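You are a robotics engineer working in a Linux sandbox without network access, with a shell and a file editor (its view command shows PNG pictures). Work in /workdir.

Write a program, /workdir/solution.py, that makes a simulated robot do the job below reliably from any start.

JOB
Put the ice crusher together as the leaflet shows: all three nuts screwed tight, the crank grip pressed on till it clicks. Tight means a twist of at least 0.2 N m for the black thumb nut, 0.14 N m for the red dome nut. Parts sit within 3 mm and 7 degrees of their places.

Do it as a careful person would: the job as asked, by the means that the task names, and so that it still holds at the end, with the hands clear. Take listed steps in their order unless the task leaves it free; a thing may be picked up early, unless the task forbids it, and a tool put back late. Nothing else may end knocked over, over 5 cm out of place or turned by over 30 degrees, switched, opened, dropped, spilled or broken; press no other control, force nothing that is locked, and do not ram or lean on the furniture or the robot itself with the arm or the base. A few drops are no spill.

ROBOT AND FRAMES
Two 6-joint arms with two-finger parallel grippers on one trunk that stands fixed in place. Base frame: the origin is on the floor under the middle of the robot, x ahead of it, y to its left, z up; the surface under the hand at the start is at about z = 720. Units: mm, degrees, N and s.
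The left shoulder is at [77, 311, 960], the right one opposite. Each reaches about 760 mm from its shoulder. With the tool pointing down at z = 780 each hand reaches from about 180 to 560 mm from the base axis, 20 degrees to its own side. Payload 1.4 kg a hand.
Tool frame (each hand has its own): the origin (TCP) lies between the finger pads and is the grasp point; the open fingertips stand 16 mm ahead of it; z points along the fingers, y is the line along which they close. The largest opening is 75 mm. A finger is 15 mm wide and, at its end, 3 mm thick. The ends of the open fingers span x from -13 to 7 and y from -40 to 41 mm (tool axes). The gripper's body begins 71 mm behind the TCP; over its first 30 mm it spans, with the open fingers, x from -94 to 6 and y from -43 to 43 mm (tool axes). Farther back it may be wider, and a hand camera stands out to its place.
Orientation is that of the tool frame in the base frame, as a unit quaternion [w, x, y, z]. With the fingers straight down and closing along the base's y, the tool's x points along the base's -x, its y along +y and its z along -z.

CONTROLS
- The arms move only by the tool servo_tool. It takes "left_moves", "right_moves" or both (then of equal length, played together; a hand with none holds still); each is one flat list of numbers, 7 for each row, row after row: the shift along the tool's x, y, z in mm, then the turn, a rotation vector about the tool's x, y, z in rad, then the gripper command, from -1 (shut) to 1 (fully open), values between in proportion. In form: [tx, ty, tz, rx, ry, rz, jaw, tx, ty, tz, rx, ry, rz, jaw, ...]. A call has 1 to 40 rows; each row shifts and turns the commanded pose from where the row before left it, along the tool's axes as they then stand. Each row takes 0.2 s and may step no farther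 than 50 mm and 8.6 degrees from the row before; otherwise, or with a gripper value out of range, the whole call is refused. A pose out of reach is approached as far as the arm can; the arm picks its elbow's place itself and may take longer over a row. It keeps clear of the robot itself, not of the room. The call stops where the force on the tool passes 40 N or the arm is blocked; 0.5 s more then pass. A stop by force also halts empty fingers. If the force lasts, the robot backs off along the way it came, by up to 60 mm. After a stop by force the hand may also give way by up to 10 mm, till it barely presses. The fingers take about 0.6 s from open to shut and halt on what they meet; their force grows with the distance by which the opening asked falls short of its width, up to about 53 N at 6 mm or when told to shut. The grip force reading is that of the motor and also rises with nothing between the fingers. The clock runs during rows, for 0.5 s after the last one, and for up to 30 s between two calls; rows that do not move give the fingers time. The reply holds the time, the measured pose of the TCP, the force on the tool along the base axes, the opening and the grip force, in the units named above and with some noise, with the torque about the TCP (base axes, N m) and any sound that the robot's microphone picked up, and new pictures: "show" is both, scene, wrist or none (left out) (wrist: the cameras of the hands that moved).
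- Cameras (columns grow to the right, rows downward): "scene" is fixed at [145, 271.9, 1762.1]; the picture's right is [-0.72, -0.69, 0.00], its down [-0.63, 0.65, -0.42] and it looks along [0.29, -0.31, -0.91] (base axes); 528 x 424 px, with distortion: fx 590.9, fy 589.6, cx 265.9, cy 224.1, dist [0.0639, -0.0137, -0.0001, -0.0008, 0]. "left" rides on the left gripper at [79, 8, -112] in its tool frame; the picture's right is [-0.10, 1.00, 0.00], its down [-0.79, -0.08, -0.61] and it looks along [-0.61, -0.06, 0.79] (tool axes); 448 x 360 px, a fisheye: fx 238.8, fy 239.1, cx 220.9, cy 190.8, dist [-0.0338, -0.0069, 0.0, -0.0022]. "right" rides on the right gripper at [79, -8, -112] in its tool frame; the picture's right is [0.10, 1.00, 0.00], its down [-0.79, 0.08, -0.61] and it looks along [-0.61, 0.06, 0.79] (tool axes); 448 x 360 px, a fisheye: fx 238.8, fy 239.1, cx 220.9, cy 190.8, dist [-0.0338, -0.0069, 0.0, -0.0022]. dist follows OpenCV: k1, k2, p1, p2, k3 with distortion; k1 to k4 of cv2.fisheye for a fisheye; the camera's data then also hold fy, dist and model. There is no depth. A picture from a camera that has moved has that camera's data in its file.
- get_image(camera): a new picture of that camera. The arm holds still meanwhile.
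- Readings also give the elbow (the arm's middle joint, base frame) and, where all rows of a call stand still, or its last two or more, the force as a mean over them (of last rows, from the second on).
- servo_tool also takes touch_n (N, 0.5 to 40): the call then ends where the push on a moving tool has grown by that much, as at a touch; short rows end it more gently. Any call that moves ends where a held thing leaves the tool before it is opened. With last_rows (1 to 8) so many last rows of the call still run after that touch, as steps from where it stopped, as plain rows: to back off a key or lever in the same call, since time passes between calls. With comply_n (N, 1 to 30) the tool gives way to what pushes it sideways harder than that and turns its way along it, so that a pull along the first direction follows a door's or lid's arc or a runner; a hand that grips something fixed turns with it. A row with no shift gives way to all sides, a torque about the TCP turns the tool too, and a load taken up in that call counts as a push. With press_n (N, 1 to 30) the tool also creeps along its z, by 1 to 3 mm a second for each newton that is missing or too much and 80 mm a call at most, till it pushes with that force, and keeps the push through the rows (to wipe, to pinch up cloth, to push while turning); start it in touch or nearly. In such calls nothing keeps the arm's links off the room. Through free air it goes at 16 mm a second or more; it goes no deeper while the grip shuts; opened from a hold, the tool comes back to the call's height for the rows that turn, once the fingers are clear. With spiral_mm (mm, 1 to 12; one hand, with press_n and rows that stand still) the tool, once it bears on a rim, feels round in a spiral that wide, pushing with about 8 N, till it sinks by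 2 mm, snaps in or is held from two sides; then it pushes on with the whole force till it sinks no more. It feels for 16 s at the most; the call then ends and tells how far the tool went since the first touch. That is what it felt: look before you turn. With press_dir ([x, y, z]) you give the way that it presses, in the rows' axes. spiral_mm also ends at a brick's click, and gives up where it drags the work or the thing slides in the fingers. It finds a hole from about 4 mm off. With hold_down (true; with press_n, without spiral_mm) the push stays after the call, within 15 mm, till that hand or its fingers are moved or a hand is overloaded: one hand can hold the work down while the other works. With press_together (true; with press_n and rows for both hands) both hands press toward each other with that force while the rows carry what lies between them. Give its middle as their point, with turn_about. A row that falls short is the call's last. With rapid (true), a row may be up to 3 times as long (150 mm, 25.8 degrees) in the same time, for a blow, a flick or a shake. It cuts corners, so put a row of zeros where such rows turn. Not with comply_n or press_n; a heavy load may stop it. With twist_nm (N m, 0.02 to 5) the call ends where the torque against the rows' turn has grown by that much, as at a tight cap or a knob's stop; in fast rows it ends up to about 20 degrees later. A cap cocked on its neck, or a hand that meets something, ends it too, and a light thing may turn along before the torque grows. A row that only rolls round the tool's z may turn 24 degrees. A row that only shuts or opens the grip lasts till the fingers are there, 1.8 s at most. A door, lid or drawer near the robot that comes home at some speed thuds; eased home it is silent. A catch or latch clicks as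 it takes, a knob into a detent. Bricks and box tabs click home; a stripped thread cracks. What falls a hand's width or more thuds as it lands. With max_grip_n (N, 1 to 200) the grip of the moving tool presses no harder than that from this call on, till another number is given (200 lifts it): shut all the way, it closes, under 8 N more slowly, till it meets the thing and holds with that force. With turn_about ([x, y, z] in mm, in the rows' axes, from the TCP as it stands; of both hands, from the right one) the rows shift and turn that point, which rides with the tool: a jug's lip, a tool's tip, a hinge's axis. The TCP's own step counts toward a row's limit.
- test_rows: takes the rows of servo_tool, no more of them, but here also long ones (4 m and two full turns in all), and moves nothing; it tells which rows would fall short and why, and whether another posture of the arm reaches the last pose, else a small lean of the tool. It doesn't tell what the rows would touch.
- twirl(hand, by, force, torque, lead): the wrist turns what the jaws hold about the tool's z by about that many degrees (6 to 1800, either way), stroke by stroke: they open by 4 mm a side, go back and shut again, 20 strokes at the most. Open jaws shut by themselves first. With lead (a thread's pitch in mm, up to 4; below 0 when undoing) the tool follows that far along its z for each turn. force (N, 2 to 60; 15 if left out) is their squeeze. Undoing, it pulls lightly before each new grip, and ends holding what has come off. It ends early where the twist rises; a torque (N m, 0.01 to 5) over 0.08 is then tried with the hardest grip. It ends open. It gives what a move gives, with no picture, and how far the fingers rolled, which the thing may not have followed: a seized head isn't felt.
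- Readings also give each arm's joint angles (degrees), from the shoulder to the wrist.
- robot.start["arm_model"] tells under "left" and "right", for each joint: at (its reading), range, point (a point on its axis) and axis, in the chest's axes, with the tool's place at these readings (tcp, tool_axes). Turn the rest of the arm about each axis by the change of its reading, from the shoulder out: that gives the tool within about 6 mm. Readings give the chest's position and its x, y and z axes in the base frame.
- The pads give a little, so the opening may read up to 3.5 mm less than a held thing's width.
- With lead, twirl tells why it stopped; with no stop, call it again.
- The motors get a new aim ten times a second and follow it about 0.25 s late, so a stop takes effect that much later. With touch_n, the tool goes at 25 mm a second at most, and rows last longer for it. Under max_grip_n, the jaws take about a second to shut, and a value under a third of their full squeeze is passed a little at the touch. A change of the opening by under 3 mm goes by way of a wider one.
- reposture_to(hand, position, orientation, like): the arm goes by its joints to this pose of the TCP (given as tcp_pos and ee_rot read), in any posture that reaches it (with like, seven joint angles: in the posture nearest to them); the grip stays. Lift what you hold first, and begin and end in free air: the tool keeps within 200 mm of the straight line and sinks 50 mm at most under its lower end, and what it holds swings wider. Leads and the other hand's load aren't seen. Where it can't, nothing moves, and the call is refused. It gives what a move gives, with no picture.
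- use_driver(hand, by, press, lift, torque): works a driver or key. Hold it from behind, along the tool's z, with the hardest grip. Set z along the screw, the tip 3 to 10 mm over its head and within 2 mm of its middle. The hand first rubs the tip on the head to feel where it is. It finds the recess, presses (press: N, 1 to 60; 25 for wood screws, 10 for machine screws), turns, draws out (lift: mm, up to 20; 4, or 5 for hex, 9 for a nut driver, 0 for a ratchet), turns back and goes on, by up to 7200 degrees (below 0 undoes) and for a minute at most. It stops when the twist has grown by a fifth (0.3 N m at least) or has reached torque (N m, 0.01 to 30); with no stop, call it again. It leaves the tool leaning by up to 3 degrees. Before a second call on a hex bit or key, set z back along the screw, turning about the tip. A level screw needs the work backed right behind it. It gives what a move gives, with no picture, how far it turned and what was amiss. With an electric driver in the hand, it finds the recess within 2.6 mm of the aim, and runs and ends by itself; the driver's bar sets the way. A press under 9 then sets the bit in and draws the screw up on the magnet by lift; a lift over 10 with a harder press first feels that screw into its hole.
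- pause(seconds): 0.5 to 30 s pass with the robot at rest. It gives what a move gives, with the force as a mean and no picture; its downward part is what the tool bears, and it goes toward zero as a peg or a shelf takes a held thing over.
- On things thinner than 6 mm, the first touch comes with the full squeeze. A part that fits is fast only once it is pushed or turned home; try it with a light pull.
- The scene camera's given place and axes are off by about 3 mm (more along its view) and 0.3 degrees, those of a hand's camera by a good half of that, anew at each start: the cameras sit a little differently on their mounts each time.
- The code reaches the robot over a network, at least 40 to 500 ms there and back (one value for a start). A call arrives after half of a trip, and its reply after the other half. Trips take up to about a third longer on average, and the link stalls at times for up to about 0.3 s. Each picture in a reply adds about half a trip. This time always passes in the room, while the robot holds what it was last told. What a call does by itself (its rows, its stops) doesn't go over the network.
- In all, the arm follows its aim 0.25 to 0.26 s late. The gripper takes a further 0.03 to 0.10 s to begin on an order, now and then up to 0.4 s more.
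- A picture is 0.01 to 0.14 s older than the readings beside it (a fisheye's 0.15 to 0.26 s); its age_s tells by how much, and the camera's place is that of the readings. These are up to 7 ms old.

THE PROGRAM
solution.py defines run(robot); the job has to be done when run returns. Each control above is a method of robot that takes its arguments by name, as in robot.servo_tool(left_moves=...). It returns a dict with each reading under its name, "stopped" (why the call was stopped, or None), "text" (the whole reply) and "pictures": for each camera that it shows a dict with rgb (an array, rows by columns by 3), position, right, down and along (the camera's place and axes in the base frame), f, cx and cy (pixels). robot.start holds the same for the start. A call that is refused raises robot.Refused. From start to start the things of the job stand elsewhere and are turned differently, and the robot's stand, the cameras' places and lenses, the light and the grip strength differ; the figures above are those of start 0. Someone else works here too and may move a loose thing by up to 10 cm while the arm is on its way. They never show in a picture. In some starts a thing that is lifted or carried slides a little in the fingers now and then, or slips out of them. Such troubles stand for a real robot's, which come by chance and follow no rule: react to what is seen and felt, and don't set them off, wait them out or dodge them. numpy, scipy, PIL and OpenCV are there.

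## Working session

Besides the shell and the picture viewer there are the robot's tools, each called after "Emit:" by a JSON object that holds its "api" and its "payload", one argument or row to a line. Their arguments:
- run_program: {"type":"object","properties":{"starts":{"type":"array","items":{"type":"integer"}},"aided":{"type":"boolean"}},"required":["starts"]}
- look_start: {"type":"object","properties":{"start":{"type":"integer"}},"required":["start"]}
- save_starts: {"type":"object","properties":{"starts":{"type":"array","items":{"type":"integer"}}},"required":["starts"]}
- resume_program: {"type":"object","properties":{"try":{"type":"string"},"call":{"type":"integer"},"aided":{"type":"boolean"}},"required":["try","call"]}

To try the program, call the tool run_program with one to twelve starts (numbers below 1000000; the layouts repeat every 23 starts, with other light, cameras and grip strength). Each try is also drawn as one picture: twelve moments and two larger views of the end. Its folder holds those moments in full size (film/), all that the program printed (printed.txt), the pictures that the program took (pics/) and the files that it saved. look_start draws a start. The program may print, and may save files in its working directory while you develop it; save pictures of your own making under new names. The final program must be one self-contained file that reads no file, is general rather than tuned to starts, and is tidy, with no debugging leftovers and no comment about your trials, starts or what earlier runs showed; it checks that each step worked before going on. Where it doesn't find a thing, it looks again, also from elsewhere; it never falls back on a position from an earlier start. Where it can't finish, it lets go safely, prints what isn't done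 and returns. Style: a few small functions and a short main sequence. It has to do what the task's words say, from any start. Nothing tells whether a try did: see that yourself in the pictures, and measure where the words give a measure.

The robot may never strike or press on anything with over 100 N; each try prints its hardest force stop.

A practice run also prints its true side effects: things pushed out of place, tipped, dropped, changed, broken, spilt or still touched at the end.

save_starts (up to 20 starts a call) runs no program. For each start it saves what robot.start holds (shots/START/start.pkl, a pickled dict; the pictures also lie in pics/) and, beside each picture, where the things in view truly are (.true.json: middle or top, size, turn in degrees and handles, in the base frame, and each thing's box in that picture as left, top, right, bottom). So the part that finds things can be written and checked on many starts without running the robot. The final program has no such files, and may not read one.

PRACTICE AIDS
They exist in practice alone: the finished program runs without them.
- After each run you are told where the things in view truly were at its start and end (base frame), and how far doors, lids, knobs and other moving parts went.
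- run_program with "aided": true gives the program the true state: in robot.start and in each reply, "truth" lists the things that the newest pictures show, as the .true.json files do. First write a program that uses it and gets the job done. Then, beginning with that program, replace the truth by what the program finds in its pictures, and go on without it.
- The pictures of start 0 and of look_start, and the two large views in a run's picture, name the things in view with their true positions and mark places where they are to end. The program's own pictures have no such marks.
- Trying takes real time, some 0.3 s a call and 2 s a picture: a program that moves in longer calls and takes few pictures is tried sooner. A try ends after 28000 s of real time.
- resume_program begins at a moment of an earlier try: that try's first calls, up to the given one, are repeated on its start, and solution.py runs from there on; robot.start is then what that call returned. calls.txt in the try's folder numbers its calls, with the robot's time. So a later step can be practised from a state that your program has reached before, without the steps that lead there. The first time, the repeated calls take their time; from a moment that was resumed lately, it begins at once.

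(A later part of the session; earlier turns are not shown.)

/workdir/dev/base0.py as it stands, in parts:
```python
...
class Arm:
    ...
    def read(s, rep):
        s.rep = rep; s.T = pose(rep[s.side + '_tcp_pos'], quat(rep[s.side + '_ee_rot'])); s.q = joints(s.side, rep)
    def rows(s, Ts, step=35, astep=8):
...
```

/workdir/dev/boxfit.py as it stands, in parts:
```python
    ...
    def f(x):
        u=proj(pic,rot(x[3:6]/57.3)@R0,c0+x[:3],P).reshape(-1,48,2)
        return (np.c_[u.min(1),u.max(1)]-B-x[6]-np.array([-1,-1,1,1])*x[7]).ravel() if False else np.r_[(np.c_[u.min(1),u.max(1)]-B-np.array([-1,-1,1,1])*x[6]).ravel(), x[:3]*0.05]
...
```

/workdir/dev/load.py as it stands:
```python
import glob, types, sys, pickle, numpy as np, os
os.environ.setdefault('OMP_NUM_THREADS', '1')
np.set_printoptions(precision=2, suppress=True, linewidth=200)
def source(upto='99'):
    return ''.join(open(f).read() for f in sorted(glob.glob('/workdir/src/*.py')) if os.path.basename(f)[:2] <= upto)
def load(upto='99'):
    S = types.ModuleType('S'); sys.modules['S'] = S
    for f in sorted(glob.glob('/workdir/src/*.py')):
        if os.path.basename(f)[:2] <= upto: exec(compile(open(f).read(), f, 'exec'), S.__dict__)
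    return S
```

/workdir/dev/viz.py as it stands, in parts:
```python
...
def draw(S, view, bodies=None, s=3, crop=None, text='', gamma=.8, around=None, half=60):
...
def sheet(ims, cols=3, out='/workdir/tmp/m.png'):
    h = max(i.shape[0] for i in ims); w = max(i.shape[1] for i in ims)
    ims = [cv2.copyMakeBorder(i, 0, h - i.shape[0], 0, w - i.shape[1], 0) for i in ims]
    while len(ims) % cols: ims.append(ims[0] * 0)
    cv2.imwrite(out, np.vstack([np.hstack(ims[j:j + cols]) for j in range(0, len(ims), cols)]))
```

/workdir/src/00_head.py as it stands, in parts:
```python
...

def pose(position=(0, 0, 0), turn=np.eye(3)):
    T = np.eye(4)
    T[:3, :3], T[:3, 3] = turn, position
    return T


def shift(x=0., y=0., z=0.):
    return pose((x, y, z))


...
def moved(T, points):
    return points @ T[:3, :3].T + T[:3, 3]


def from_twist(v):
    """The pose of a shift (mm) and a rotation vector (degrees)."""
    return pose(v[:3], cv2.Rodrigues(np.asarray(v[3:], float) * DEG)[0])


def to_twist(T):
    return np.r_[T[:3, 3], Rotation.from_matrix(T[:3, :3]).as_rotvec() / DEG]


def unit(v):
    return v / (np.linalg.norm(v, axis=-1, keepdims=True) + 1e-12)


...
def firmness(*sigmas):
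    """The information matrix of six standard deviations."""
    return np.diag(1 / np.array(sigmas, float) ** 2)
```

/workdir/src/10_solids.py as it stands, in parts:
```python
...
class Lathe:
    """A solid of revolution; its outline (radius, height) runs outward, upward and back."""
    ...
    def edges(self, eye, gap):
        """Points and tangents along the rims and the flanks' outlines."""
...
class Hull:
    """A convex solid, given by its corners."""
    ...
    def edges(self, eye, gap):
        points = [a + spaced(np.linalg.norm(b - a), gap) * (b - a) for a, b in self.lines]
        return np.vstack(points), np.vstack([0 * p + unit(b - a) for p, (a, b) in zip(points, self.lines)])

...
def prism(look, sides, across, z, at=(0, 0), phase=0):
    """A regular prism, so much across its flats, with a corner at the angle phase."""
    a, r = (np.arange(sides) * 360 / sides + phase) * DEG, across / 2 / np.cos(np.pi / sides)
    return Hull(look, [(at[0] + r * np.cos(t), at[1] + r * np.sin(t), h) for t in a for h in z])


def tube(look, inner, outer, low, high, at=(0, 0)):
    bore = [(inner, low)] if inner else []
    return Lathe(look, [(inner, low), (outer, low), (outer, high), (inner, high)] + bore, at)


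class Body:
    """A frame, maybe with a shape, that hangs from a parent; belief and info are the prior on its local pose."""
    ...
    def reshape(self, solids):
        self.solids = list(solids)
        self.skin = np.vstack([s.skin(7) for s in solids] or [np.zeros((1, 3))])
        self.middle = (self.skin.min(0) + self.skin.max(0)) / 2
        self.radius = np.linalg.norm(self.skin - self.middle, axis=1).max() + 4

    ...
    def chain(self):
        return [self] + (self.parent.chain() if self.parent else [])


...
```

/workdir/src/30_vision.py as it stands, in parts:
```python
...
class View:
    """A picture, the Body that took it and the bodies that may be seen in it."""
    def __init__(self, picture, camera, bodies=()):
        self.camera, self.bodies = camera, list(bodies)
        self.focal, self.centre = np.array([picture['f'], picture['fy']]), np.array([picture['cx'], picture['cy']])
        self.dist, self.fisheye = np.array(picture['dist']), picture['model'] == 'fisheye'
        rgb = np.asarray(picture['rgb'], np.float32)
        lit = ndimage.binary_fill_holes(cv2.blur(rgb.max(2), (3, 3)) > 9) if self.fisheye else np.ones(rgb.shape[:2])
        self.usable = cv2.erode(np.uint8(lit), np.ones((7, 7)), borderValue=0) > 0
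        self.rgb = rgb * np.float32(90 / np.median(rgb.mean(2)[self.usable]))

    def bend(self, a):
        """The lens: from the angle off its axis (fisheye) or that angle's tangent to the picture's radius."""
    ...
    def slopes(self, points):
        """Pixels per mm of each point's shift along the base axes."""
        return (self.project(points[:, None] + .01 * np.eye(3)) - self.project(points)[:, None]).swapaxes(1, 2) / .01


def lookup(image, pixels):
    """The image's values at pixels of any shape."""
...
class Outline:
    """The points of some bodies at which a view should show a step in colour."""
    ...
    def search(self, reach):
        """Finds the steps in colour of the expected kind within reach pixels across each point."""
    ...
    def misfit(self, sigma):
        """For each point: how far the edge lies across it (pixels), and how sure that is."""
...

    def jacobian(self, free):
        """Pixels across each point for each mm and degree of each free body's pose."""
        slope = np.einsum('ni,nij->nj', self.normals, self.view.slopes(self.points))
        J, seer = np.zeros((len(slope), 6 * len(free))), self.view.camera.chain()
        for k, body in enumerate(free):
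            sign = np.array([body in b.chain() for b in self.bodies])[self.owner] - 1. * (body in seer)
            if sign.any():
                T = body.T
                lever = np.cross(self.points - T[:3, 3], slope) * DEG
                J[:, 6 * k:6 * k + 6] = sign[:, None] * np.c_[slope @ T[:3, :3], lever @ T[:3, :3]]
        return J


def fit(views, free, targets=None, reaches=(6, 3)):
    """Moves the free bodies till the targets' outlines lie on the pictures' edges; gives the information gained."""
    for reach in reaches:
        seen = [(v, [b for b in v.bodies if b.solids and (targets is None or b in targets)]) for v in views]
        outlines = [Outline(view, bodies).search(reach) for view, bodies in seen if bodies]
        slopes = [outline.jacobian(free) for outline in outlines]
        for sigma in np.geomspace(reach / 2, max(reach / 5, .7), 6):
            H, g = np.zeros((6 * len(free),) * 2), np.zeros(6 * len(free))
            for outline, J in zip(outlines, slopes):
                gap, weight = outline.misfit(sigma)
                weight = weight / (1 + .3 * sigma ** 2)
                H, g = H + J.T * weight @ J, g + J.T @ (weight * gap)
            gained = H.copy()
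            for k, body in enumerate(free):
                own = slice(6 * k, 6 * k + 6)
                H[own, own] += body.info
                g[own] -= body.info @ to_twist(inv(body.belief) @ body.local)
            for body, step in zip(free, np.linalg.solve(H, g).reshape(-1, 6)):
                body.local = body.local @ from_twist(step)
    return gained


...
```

```bash
cd /workdir; python3 - <<'EOF'
s=open('src/30_vision.py').read()
old=s[s.index("    def jacobian(self, free):"):s.index("def fit(")]
new='''    def flow(self, free):
        """Pixels that each point moves for each mm and degree of each free body's pose."""
        slope = self.view.slopes(self.points)
        J, seer = np.zeros((len(slope), 2, 6 * len(free))), self.view.camera.chain()
        for k, body in enumerate(free):
            sign = np.array([body in b.chain() for b in self.bodies])[self.owner] - 1. * (body in seer)
            if sign.any():
                T = body.T
                lever = np.cross(self.points[:, None] - T[:3, 3], slope) * DEG
                J[..., 6 * k:6 * k + 6] = sign[:, None, None] * np.dstack([slope @ T[:3, :3], lever @ T[:3, :3]])
        return J

    def likeness(self, pixels, pick=slice(None)):
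        """How well the picture shows the picked points' steps in colour at other pixels (0 to 1), coarsely."""
        rise = lookup(self.view.soft, pixels + 2 * self.normals[pick]) - lookup(self.view.soft, pixels - 2 * self.normals[pick])
        step = np.float32(self.colours[0, pick] - self.colours[1, pick])
        along = np.einsum('...ij,ij->...i', rise, unit(step))
        astray = np.sqrt(np.maximum(np.einsum('...j,...j->...', rise, rise) - along ** 2, 0))
        return np.clip((along - .6 * astray) / (.5 * np.linalg.norm(step, axis=1) + 10), 0, 1)


def sweep(views, body, targets=None):
    """Tries poses all over a body's prior and leaves it at the best: the start for a fit from far off."""
    outlines = [Outline(v, [b for b in v.bodies if b.solids and (targets is None or b in targets)], 5) for v in views]
    spread = np.linalg.cholesky(np.linalg.inv(body.info))
    picks = [slice(0, None, len(o.points) // 300 + 1) for o in outlines]
    flows = [o.flow([body])[pick] @ spread for o, pick in zip(outlines, picks)]
    stack = np.vstack(flows).reshape(-1, 6)
    if len(stack) < 20:
        return
    _, sizes, ways = np.linalg.svd(stack / np.sqrt(len(stack) / 2), full_matrices=False)
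    steps = [np.linspace(-2.7, 2.7, 2 * int(min(size * 1.1, 10)) + 1) * (size * 1.1 >= 1) for size in sizes[:4]]
    tries = np.array(list(itertools.product(*steps)))
    tries = tries[np.linalg.norm(tries, axis=1) < 3.2] @ ways[:4]
    score = sum(o.likeness(o.pixels[pick] + np.einsum('nij,kj->kni', flow, tries), pick).sum(1)
                for o, pick, flow in zip(outlines, picks, flows))
    body.local = body.local @ from_twist(spread @ tries[np.argmax(score * (1 - .015 * (tries ** 2).sum(1)))])


'''
s=s.replace(old,new)
s=s.replace("slopes = [outline.jacobian(free) for outline in outlines]","slopes = [np.einsum('ni,nij->nj', o.normals, o.flow(free)) for o in outlines]")
s=s.replace("""[self.usable]))
""","""[self.usable]))
        self.soft = cv2.GaussianBlur(self.rgb, (0, 0), 1.2)
""")
open('src/30_vision.py','w').write(s)
EOF
cat > dev/tune.py <<'EOF'
import sys; sys.path.insert(0,'/workdir/dev')
from load import *
import viz, json, time
from scipy.spatial import cKDTree
S=load('39'); globals().update({k:v for k,v in S.__dict__.items() if not k.startswith('__')})
import models0 as M
def tool_of(r,c): return pose(r[c+'_tcp_pos'],Rotation.from_quat(r[c+'_ee_rot'],scalar_first=True).as_matrix())
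def cam_of(p):
    u,_,v=np.linalg.svd(np.c_[p['right'],p['down'],p['along']]); return pose(p['position'],u@v)
def mount(side):
    s=1 if side=='left' else -1
    u,_,v=np.linalg.svd(np.array([[-.098*s,.9952,0],[-.786,-.0775*s,-.6135],[-.6106,-.0602*s,.7897]]).T)
    return pose([78.7,8*s,-112.1],u@v)
def tune(views, free, groups, reaches=(4,3,2), targets=None, hold=.02):
    """groups: {name: [bodies]}; M.P[name] dict of params; M.build(name, body)"""
    keys=[(g,k) for g in groups for k in M.P[g] if k not in M.FIXED.get(g,'').split()]
    def rebuild():
        for g in groups:
            for b in groups[g]: b.reshape(M.build(g,b))
    for reach in reaches:
        alt={}
        for g,k in keys:
            M.P[g][k]+=.01
            for b in groups[g]: alt[b,k]=M.build(g,b)
            M.P[g][k]-=.01
        outs=[];Js=[]
        for v in views:
            bs=[b for b in v.bodies if b.solids and (targets is None or b in targets)]
            o=Outline(v,bs).search(reach); J=np.einsum('ni,nij->nj',o.normals,o.flow(free)); K=np.zeros((len(J),len(keys)))
            sl=np.einsum('ni,nij->nj',o.normals,v.slopes(o.points)); eye=v.camera.T[:3,3]
            for i,b in enumerate(bs):
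                m=o.owner==i
                if not m.any(): continue
                T=b.T; sp=3.5*max(np.linalg.norm(moved(T,b.middle)-eye),110)/v.focal[0]
                for j,(g,k) in enumerate(keys):
                    if b not in groups[g]: continue
                    P=np.vstack([s.edges(moved(inv(T),eye),sp)[0] for s in alt[b,k]])
                    d,ix=cKDTree(P).query(o.local[m]); dP=(P[ix]-o.local[m])*(d<.04)[:,None]/.01
                    K[m,j]=(dP@T[:3,:3].T*sl[m]).sum(1)
            outs.append(o);Js.append(np.c_[J,K])
        n=6*len(free); dp=np.zeros(len(keys))
        for sigma in np.geomspace(reach/2,.7,5):
            H=np.zeros((n+len(keys),)*2); g_=np.zeros(len(H))
            for o,J in zip(outs,Js):
                sh=(J[:,n:]@dp)[:,None]; o.offset=o.offset-sh; gap,w=o.misfit(sigma); o.offset=o.offset+sh
                H+=J.T*w@J; g_+=J.T@(w*gap)
            for k,b in enumerate(free):
                s=slice(6*k,6*k+6); H[s,s]+=b.info; g_[s]-=b.info@to_twist(inv(b.belief)@b.local)
            H[n:,n:]+=np.eye(len(keys))*hold*25; g_[n:]-=hold*25*dp
            x=np.linalg.solve(H,g_)
            for b,st in zip(free,x[:n].reshape(-1,6)): b.local=b.local@from_twist(st)
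            dp+=x[n:]
        for (g,k),d in zip(keys,dp): M.P[g][k]+=d
        rebuild()
    sd=np.sqrt(np.diag(np.linalg.inv(H))[n:])
    for g in groups: print(g,' '.join('%s=%.1f(%.1f)'%(k,M.P[g][k],s) for (gg,k),s in zip(keys,sd) if gg==g))
EOF
cat > dev/models0.py <<'EOF'
import sys, types, numpy as np
S=sys.modules['S']; Lathe,Hull,box,prism,tube=S.Lathe,S.Hull,S.box,S.prism,S.tube
P=dict(
 finger=dict(tx=6.5,tz=14.5,ts=1.2,fx=0.,fz=14.5,ax=-8,az=7,bx=-26,by=0.,ks=5,kz=-16,ms=22.5,mz=-54,ns=23,nx=6.5,cy=1.,dy=2.),
 stand=dict(a=100,b=60,t=12,ri=30.5,ro=33.5,rh=15,px=80,pr=8,ph=116,sr=3,th=132,top=147),
 cup=dict(ro=28.8,ri=26,h=68,rb=28.5),
 housing=dict(ro=34,ri=30.5,h=40,w=11,l=91,w0=32,hx=80,hr=3.5,sr=4,th=113,top=126,hub=9,hubh=6,sw=3),
 bush=dict(ro=10,ri=4.3,h=12),
 ring=dict(ro=29.5,ri=23,h=39),
 rotor=dict(r0=15,z0=18,r1=10,z1=28,z2=86,af=14,h=98,ri=4.3),
 hopper=dict(l=91,w=11,t=10,hx=80,hr=3.5,rn=34,ri=27,zn=12,zc=33,ro=42.5,rt=39.5,h=50),
 lid=dict(ro=44,z0=3,z1=6,rh=15.5,ri=9,h=24),
 crank=dict(ro=13,h=10,af=14,w=7,l=70,z0=0.1,t=6,px=62,pr=3,top=22),
 nut=dict(ro=12.2,ri=3,h=15,z0=4,rc=8),
 dome=dict(ro=12.2,z0=10,r1=10.5,r2=6.5,h=20),
 grip=dict(r0=8,z0=14,z1=19,ro=11.5,z2=31,rt=9,h=34),
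 board=dict(a=300,b=150,t=9),
)
FIXED=dict(board='t',stand='',finger='')
def build(g,b=None):
    p=types.SimpleNamespace(**P[g])
    if g=='finger':
        s=b.sign
        A=[(p.tx,0,p.tz),(p.tx,p.ts,p.tz),(p.fx,0,p.fz),(p.fx,p.ts,p.fz),(p.ax,0,p.az),(p.bx,p.by,-14),(p.bx,p.by+2,-14),(p.tx,0,p.kz),(p.tx,p.ks,p.kz)]
        B=[(p.bx,p.by,-14),(p.bx,p.by+2,-14),(p.tx,0,p.kz),(p.tx,p.ks,p.kz),(p.nx,p.ms,p.mz),(p.nx,p.ns,-70),(p.nx,2,-70),(-44,p.cy,-31),(-44,6,-31),(-44,p.cy,-70),(-44,p.ns,-70),(-44,p.ms-1,p.mz)]
        C=[(-44,p.cy,-31),(-44,6,-31),(-44,p.cy,-70),(-44,p.ns,-70),(-44,p.ms-1,p.mz),(-94,p.dy,-57),(-94,p.dy,-70),(-94,20,-70),(-94,20,-60)]
        return [Hull('hand',np.array(c,float)*[1,s,1]) for c in (A,B,C)]
    if g=='board': return [box('mat',(-p.a,p.a),(-p.b,p.b),(0,p.t))]
    if g=='stand':
        o=[box('red',(-p.a,p.a),(-p.b,p.b),(0,p.t)),tube('black',p.ri,p.ro,p.t,p.rh)]
        for x in (-p.px,p.px): o+=[tube('steel',0,p.pr,p.t,p.ph,(x,0)),tube('steel',0,p.sr,p.ph,p.th,(x,0)),tube('thread',0,p.sr+.01,p.th,p.top,(x,0))]
        return o
    if g=='cup': return [Lathe('steel',[(0,0),(p.rb,0),(p.ro,p.h),(p.ri,p.h),(p.ri,3)]),tube('hole',0,p.ri,2,3)]
    if g=='housing':
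        o=[tube('red',p.ri,p.ro,0,p.h),tube('red',0,p.hub,0,p.hubh),box('red',(-31,31),(-p.sw,p.sw),(0,p.hubh-.5)),tube('steel',0,p.sr,p.hubh,p.th),tube('thread',0,p.sr+.01,p.th,p.top)]
        for s in (-1,1): o+=[box('red',(s*32,s*p.l),(-p.w,p.w),(p.w0,p.h)),tube('hole',0,p.hr,p.h-1,p.h+.05,(s*p.hx,0))]
        return o
    if g=='bush': return [tube('brass',0,p.ro,0,p.h),tube('hole',0,p.ri,p.h-1,p.h+.05)]
    if g=='ring': return [tube('steel',p.ri,p.ro,0,p.h)]
    if g=='rotor': return [Lathe('steel',[(0,0),(p.r0,0),(p.r0,p.z0),(p.r1,p.z1),(p.r1+.01,p.z2),(0,p.z2)]),prism('steel',6,p.af,(p.z2,p.h)),tube('hole',0,p.ri,p.h-1,p.h+.05)]
    if g=='hopper':
        o=[Lathe('white',[(p.ri,0),(p.rn,0),(p.rn,p.zn),(p.ro,p.zc),(p.ro,p.h),(p.rt,p.h),(p.rt,p.zc),(p.ri,p.zn),(p.ri,0)])]
        for s in (-1,1): o+=[box('white',(s*31,s*p.l),(-p.w,p.w),(0,p.t)),tube('hole',0,p.hr,p.t-1,p.t+.05,(s*p.hx,0))]
        return o
    if g=='lid': return [Lathe('blue',[(0,0),(39,0),(39,p.z0),(p.ro,p.z0),(p.ro,p.z1),(p.rh,p.z1),(p.rh,p.h),(0,p.h)]),tube('hole',0,p.ri,p.h-1,p.h+.05)]
    if g=='crank': return [tube('steel',0,p.ro,0,p.h),prism('hole',6,p.af,(p.h-1,p.h+.05),phase=PH),box('steel',(10,p.l),(-p.w,p.w),(p.z0,p.t)),tube('steel',0,p.pr,p.t,p.top,(p.px,0))]
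    if g=='nut': return [Lathe('black',[(0,0),(p.rc,0),(p.rc,p.z0),(p.ro,p.z0),(p.ro,p.h),(0,p.h)]),tube('hole',0,p.ri,p.h-1,p.h+.05)]
    if g=='dome': return [Lathe('red',[(0,0),(p.ro,0),(p.ro,p.z0),(p.r1,15),(p.r2,18.5),(0,p.h)])]
    if g=='grip': return [Lathe('black',[(0,0),(p.r0,0),(p.r0,p.z0),(p.ro,p.z1),(p.ro,p.z2),(p.rt,p.h),(0,p.h)])]
PH=0
EOF
cat > dev/t_finger.py <<'EOF'
from tune import *
L=[r for r in pickle.load(open('/workdir/runs/005_start0/log.pkl','rb'))[:20] if r['tag']=='pic']
wall=Body('wall',[box('paper',(-2000,2000),(-2000,2000),(500,510))]) if False else None
S.LOOKS['wood']=((150,150,150),(150,150,150))
cams={s:Body(s,local=mount(s),info=firmness(1.7,1.7,1.7,.17,.17,.17)) for s in ('left','right')}
views=[];F=[]
for r in L:
    for c,p in r['pictures'].items():
        fs=[]
        for s in (-1,1):
            b=Body('f',local=shift(y=s*r[c+'_width']/2)); b.sign=s; b.reshape(M.build('finger',b)); fs.append(b)
        palm=Body('palm',[box('hand',(-94,8),(-70,70),(-100,-63))]); F+=fs
        views.append(View(p,cams[c],fs+[palm]))
fit(views,list(cams.values()),F,(8,4))
tune(views,list(cams.values()),dict(finger=F),(4,3,2,2),F,hold=.1)
for c in cams.values(): print(to_twist(inv(c.belief)@c.local), c.local[:3,3]-c.belief[:3,3])
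viz.sheet([viz.draw(S,v,v.bodies[:2],2.6,(70,140,370,300)) for v in (views[0],views[1],views[4],views[7])],2)
EOF
cd dev; time python3 t_finger.py
```

```text
finger tx=7.2(0.4) tz=14.3(0.6) ts=0.7(0.2) fx=0.4(0.6) fz=13.0(0.5) ax=-9.3(0.5) az=9.6(0.5) bx=-27.0(0.5) by=0.4(0.1) ks=6.5(0.2) kz=-17.0(0.5) ms=21.6(0.3) mz=-54.7(0.5) ns=24.3(0.3) nx=7.9(0.4) cy=1.8(0.2) dy=2.0(0.6)
[-0.43  0.82 -2.19  0.03  0.27  0.13] [ 0.73 -0.36 -2.23]
[ 1.01  0.55 -0.55 -0.09  0.01  0.13] [ 0.01  1.02 -0.77]
real	0m6.029s
user	0m5.748s
sys	0m0.302s
```

View /workdir/tmp/m.png

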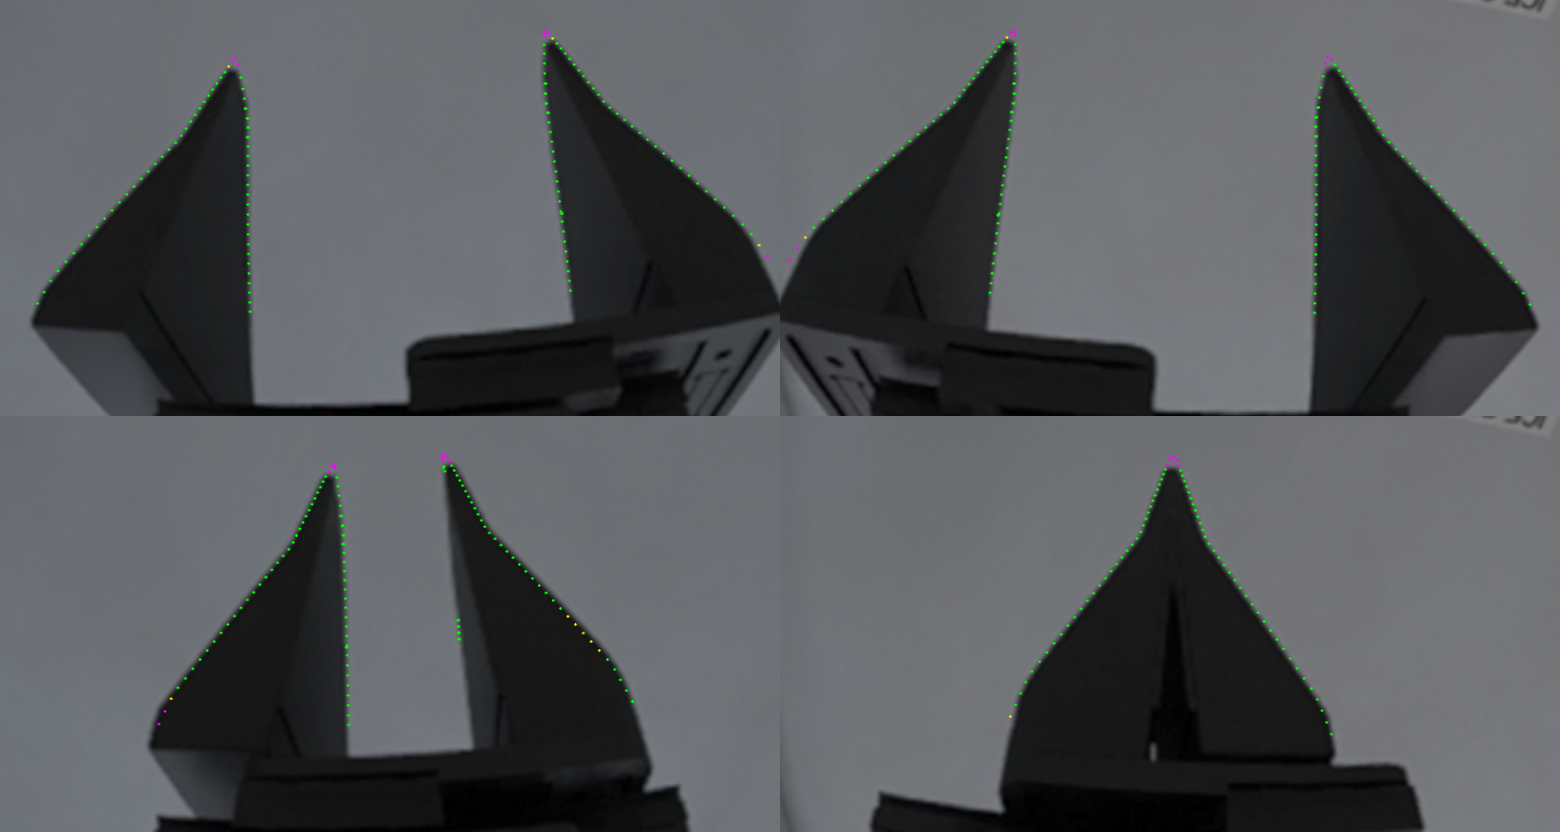

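```bash
cd /workdir; ls; ls src dev runs; wc -l src/*.py dev/*.py; cat src/00_head.py src/10_solids.py
```

```text
dev
pics
runs
shots
solution.py
src
start0
tmp
dev:
base0.py
boxfit.py
kin0.py
load.py
models0.py
mont.py
probe_head.py
t_finger.py
tune.py
viz.py

runs:
003_start0
004_start0
005_start0

src:
00_head.py
10_solids.py
30_vision.py
   81 src/00_head.py
  155 src/10_solids.py
  177 src/30_vision.py
   78 dev/base0.py
   43 dev/boxfit.py
   18 dev/kin0.py
   10 dev/load.py
   50 dev/models0.py
   20 dev/mont.py
   36 dev/probe_head.py
   17 dev/t_finger.py
   56 dev/tune.py
   21 dev/viz.py
  762 total
"""Puts the ice crusher together in the leaflet's order.

The motors' readings are some degrees off, so every pose that matters is measured: models of the parts are
fitted to the edges in the pictures, together with the cameras' own poses.  Units: mm, degrees, N.
"""
import itertools
import re

import cv2
import numpy as np
from scipy import ndimage
from scipy.spatial import ConvexHull
from scipy.spatial.transform import Rotation

DEG = np.pi / 180
UP = np.array([0., 0., 1.])


class Setback(Exception):
    """A step did not work out."""


# ---------------------------------------------------------------- poses (4 x 4 matrices)

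def pose(position=(0, 0, 0), turn=np.eye(3)):
    T = np.eye(4)
    T[:3, :3], T[:3, 3] = turn, position
    return T


def shift(x=0., y=0., z=0.):
    return pose((x, y, z))


def spin(axis, degrees):
    """A turn about axis 0, 1 or 2."""
    T, (i, j) = np.eye(4), ((1, 2), (2, 0), (0, 1))[axis]
    T[i, i] = T[j, j] = np.cos(degrees * DEG)
    T[j, i] = np.sin(degrees * DEG)
    T[i, j] = -T[j, i]
    return T


def inv(T):
    return pose(-T[:3, :3].T @ T[:3, 3], T[:3, :3].T)


def moved(T, points):
    return points @ T[:3, :3].T + T[:3, 3]


def from_twist(v):
    """The pose of a shift (mm) and a rotation vector (degrees)."""
    return pose(v[:3], cv2.Rodrigues(np.asarray(v[3:], float) * DEG)[0])


def to_twist(T):
    return np.r_[T[:3, 3], Rotation.from_matrix(T[:3, :3]).as_rotvec() / DEG]


def unit(v):
    return v / (np.linalg.norm(v, axis=-1, keepdims=True) + 1e-12)


def tilt_of(T):
    return np.arccos(np.clip(T[2, 2], -1, 1)) / DEG


def heading(v):
    return np.arctan2(v[1], v[0]) / DEG


def wrap(degrees, period=360):
    return (degrees + period / 2) % period - period / 2


def firmness(*sigmas):
    """The information matrix of six standard deviations."""
    return np.diag(1 / np.array(sigmas, float) ** 2)


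# ---------------------------------------------------------------- shapes

# How each material looks from above and from the side.
LOOKS = {'wood': ((150, 125, 95), (115, 90, 60)), 'mat': ((76, 87, 95), (115, 88, 55)),
         'red': ((150, 48, 48), (100, 26, 26)), 'blue': ((42, 62, 160), (24, 34, 105)),
         'white': ((185, 185, 185), (128, 130, 130)), 'black': ((50, 50, 52), (24, 24, 25)),
         'brass': ((150, 112, 30), (95, 68, 16)), 'steel': ((175, 178, 186), (84, 85, 92)),
         'thread': ((175, 178, 186), (135, 137, 143)), 'hole': ((35, 35, 35), (35, 35, 35)),
         'hand': ((48, 48, 50), (40, 40, 42)), 'paper': ((165, 162, 160), (150, 148, 146))}


class Lathe:
    """A solid of revolution; its outline (radius, height) runs outward, upward and back."""

    def __init__(self, look, outline, at=(0, 0)):
        self.look, self.at, self.outline = look, np.array([*at, 0.]), np.array(outline, float)
        self.start, self.run = self.outline[:-1], np.diff(self.outline, axis=0)
        self.normal = unit(np.c_[self.run[:, 1], -self.run[:, 0]])

    def hit(self, eye, rays):
        """Distance and surface normal at which each ray from the eye enters."""
        e, (nr, nz) = eye - self.at, self.normal.T
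        c, dz = (self.normal * self.start).sum(1) - nz * e[2], nz * rays[:, 2:]
        A = nr ** 2 * (rays[:, :2] ** 2).sum(1, keepdims=True) - dz ** 2
        B = nr ** 2 * (rays[:, :2] @ e[:2])[:, None] + c * dz
        root = np.sqrt(np.maximum(B * B - A * (nr ** 2 * (e[:2] @ e[:2]) - c ** 2), 0))
        t = (-B - np.where(nr < 0, -root, root)) / (A + 1e-15)
        x, y, z = (e[k] + t * rays[:, k:k + 1] for k in range(3))
        r, z = np.sqrt(x * x + y * y) - self.start[:, 0], z - self.start[:, 1]
        along = (r * self.run[:, 0] + z * self.run[:, 1]) / (self.run ** 2).sum(1)
        t = np.where((along >= 0) & (along <= 1) & (abs(r * nr + z * nz) < .05) & (t > 0), t, np.inf)
        k = np.arange(len(rays)), t.argmin(1)
        return t[k], np.c_[unit(np.c_[x[k], y[k]]) * nr[k[1], None], nz[k[1]]]

    def edges(self, eye, gap):
        """Points and tangents along the rims and the flanks' outlines."""
        points, tangents, e = [], [], eye - self.at
        for r, z in np.unique(self.outline[self.outline[:, 0] > 0], axis=0):
            a = np.linspace(0, 2 * np.pi, int(np.clip(2 * np.pi * r / gap, 8, 90)), endpoint=False)
            points.append(np.c_[r * np.cos(a), r * np.sin(a), 0 * a + z])
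            tangents.append(np.c_[-np.sin(a), np.cos(a), 0 * a])
        for (r, z), (dr, dz), (nr, nz) in zip(self.start, self.run, self.normal):
            cos = (r - nz / nr * (e[2] - z)) / np.hypot(*e[:2]) if dz > 0 else 2
            for a in np.arctan2(e[1], e[0]) + np.array([-1, 1]) * np.arccos(cos) if abs(cos) < 1 else ():
                out = np.array([np.cos(a), np.sin(a), 0])
                s = spaced(np.hypot(dr, dz), gap)
                points.append((r + s * dr) * out + (z + s * dz) * UP)
                tangents.append(0 * s + unit(dr * out + dz * UP))
        return np.vstack(points) + self.at, np.vstack(tangents)

    def skin(self, gap):
        """Points on the surface."""
        rims = np.vstack([self.outline] + [a + spaced(np.hypot(*d), gap) * d for a, d in zip(self.start, self.run)
                                           if np.hypot(*d) > 1.5 * gap])
        turns = [np.linspace(0, 2 * np.pi, int(2 * np.pi * r / gap) + 4, endpoint=False) for r, _ in rims]
        return np.vstack([np.c_[r * np.cos(a), r * np.sin(a), 0 * a + z] for (r, z), a in zip(rims, turns)]) + self.at


class Hull:
    """A convex solid, given by its corners."""

    def __init__(self, look, corners):
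        hull = ConvexHull(np.array(corners, float))
        self.look, self.planes = look, np.unique(hull.equations.round(6), axis=0)
        self.faces, normals = hull.points[hull.simplices], hull.equations[:, :3]
        self.lines = [np.delete(self.faces[i], k, 0) for i, near in enumerate(hull.neighbors)
                      for k, j in enumerate(near) if j > i and normals[i] @ normals[j] < .995]

    def hit(self, eye, rays):
        slope = rays @ self.planes[:, :3].T + 1e-12
        t = -(self.planes[:, :3] @ eye + self.planes[:, 3]) / slope
        enter, leave = np.where(slope < 0, t, -np.inf), np.where(slope > 0, t, np.inf).min(1)
        first = enter.max(1)
        return np.where((first < leave) & (first > 0), first, np.inf), self.planes[enter.argmax(1), :3]

    def edges(self, eye, gap):
        points = [a + spaced(np.linalg.norm(b - a), gap) * (b - a) for a, b in self.lines]
        return np.vstack(points), np.vstack([0 * p + unit(b - a) for p, (a, b) in zip(points, self.lines)])

    def skin(self, gap):
        points = []
        for face in self.faces:
            n = int(np.linalg.norm(face - face[[1, 2, 0]], axis=1).max() / gap) + 1
            i, j = np.triu_indices(n + 1)
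            points.append(np.c_[i, j - i, n - j] / n @ face)
        points = np.vstack(points)
        return points[np.unique((points / gap).round(), axis=0, return_index=True)[1]]

    def distance(self, points):
        """How far points lie outside (a little less off the corners)."""
        return (points @ self.planes[:, :3].T + self.planes[:, 3]).max(-1)


def spaced(length, gap):
    n = int(np.clip(length / gap, 1, 60))
    return (np.arange(n)[:, None] + .5) / n


def box(look, x, y, z):
    return Hull(look, list(itertools.product(x, y, z)))


def prism(look, sides, across, z, at=(0, 0), phase=0):
    """A regular prism, so much across its flats, with a corner at the angle phase."""
    a, r = (np.arange(sides) * 360 / sides + phase) * DEG, across / 2 / np.cos(np.pi / sides)
    return Hull(look, [(at[0] + r * np.cos(t), at[1] + r * np.sin(t), h) for t in a for h in z])


def tube(look, inner, outer, low, high, at=(0, 0)):
    bore = [(inner, low)] if inner else []
    return Lathe(look, [(inner, low), (outer, low), (outer, high), (inner, high)] + bore, at)


class Body:
    """A frame, maybe with a shape, that hangs from a parent; belief and info are the prior on its local pose."""

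    def __init__(self, name, solids=(), local=np.eye(4), parent=None, info=None):
        self.name = name
        self.reshape(solids)
        self.put(local, parent, info)

    def reshape(self, solids):
        self.solids = list(solids)
        self.skin = np.vstack([s.skin(7) for s in solids] or [np.zeros((1, 3))])
        self.middle = (self.skin.min(0) + self.skin.max(0)) / 2
        self.radius = np.linalg.norm(self.skin - self.middle, axis=1).max() + 4

    def put(self, local, parent=None, info=None):
        self.local, self.belief, self.parent, self.info = local, local, parent, info

    @property
    def T(self):
        return self.local if self.parent is None else self.parent.T @ self.local

    def chain(self):
        return [self] + (self.parent.chain() if self.parent else [])


def cast(bodies, eye, rays):
    """What the rays meet: distance, index of the body (-1 for none) and the colour to expect."""
    depth, index = np.full(len(rays), np.inf), np.full(len(rays), -1)
    colour = np.tile(np.array(LOOKS['wood'][0], float), (len(rays), 1))
    for i, body in enumerate(bodies):
        T = body.T
        centre = moved(T, body.middle) - eye
        near = np.flatnonzero(centre @ centre - np.maximum(rays @ centre, 0) ** 2 < body.radius ** 2)
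        for solid in body.solids if len(near) else ():
            t, normal = solid.hit(moved(inv(T), eye), rays[near] @ T[:3, :3])
            first = t < depth[near]
            top, side = np.array(LOOKS[solid.look], float)
            depth[near[first]], index[near[first]] = t[first], i
            colour[near[first]] = side + np.clip(normal[first] @ T[2, :3], 0, 1)[:, None] * (top - side)
    return depth, index, colour
```

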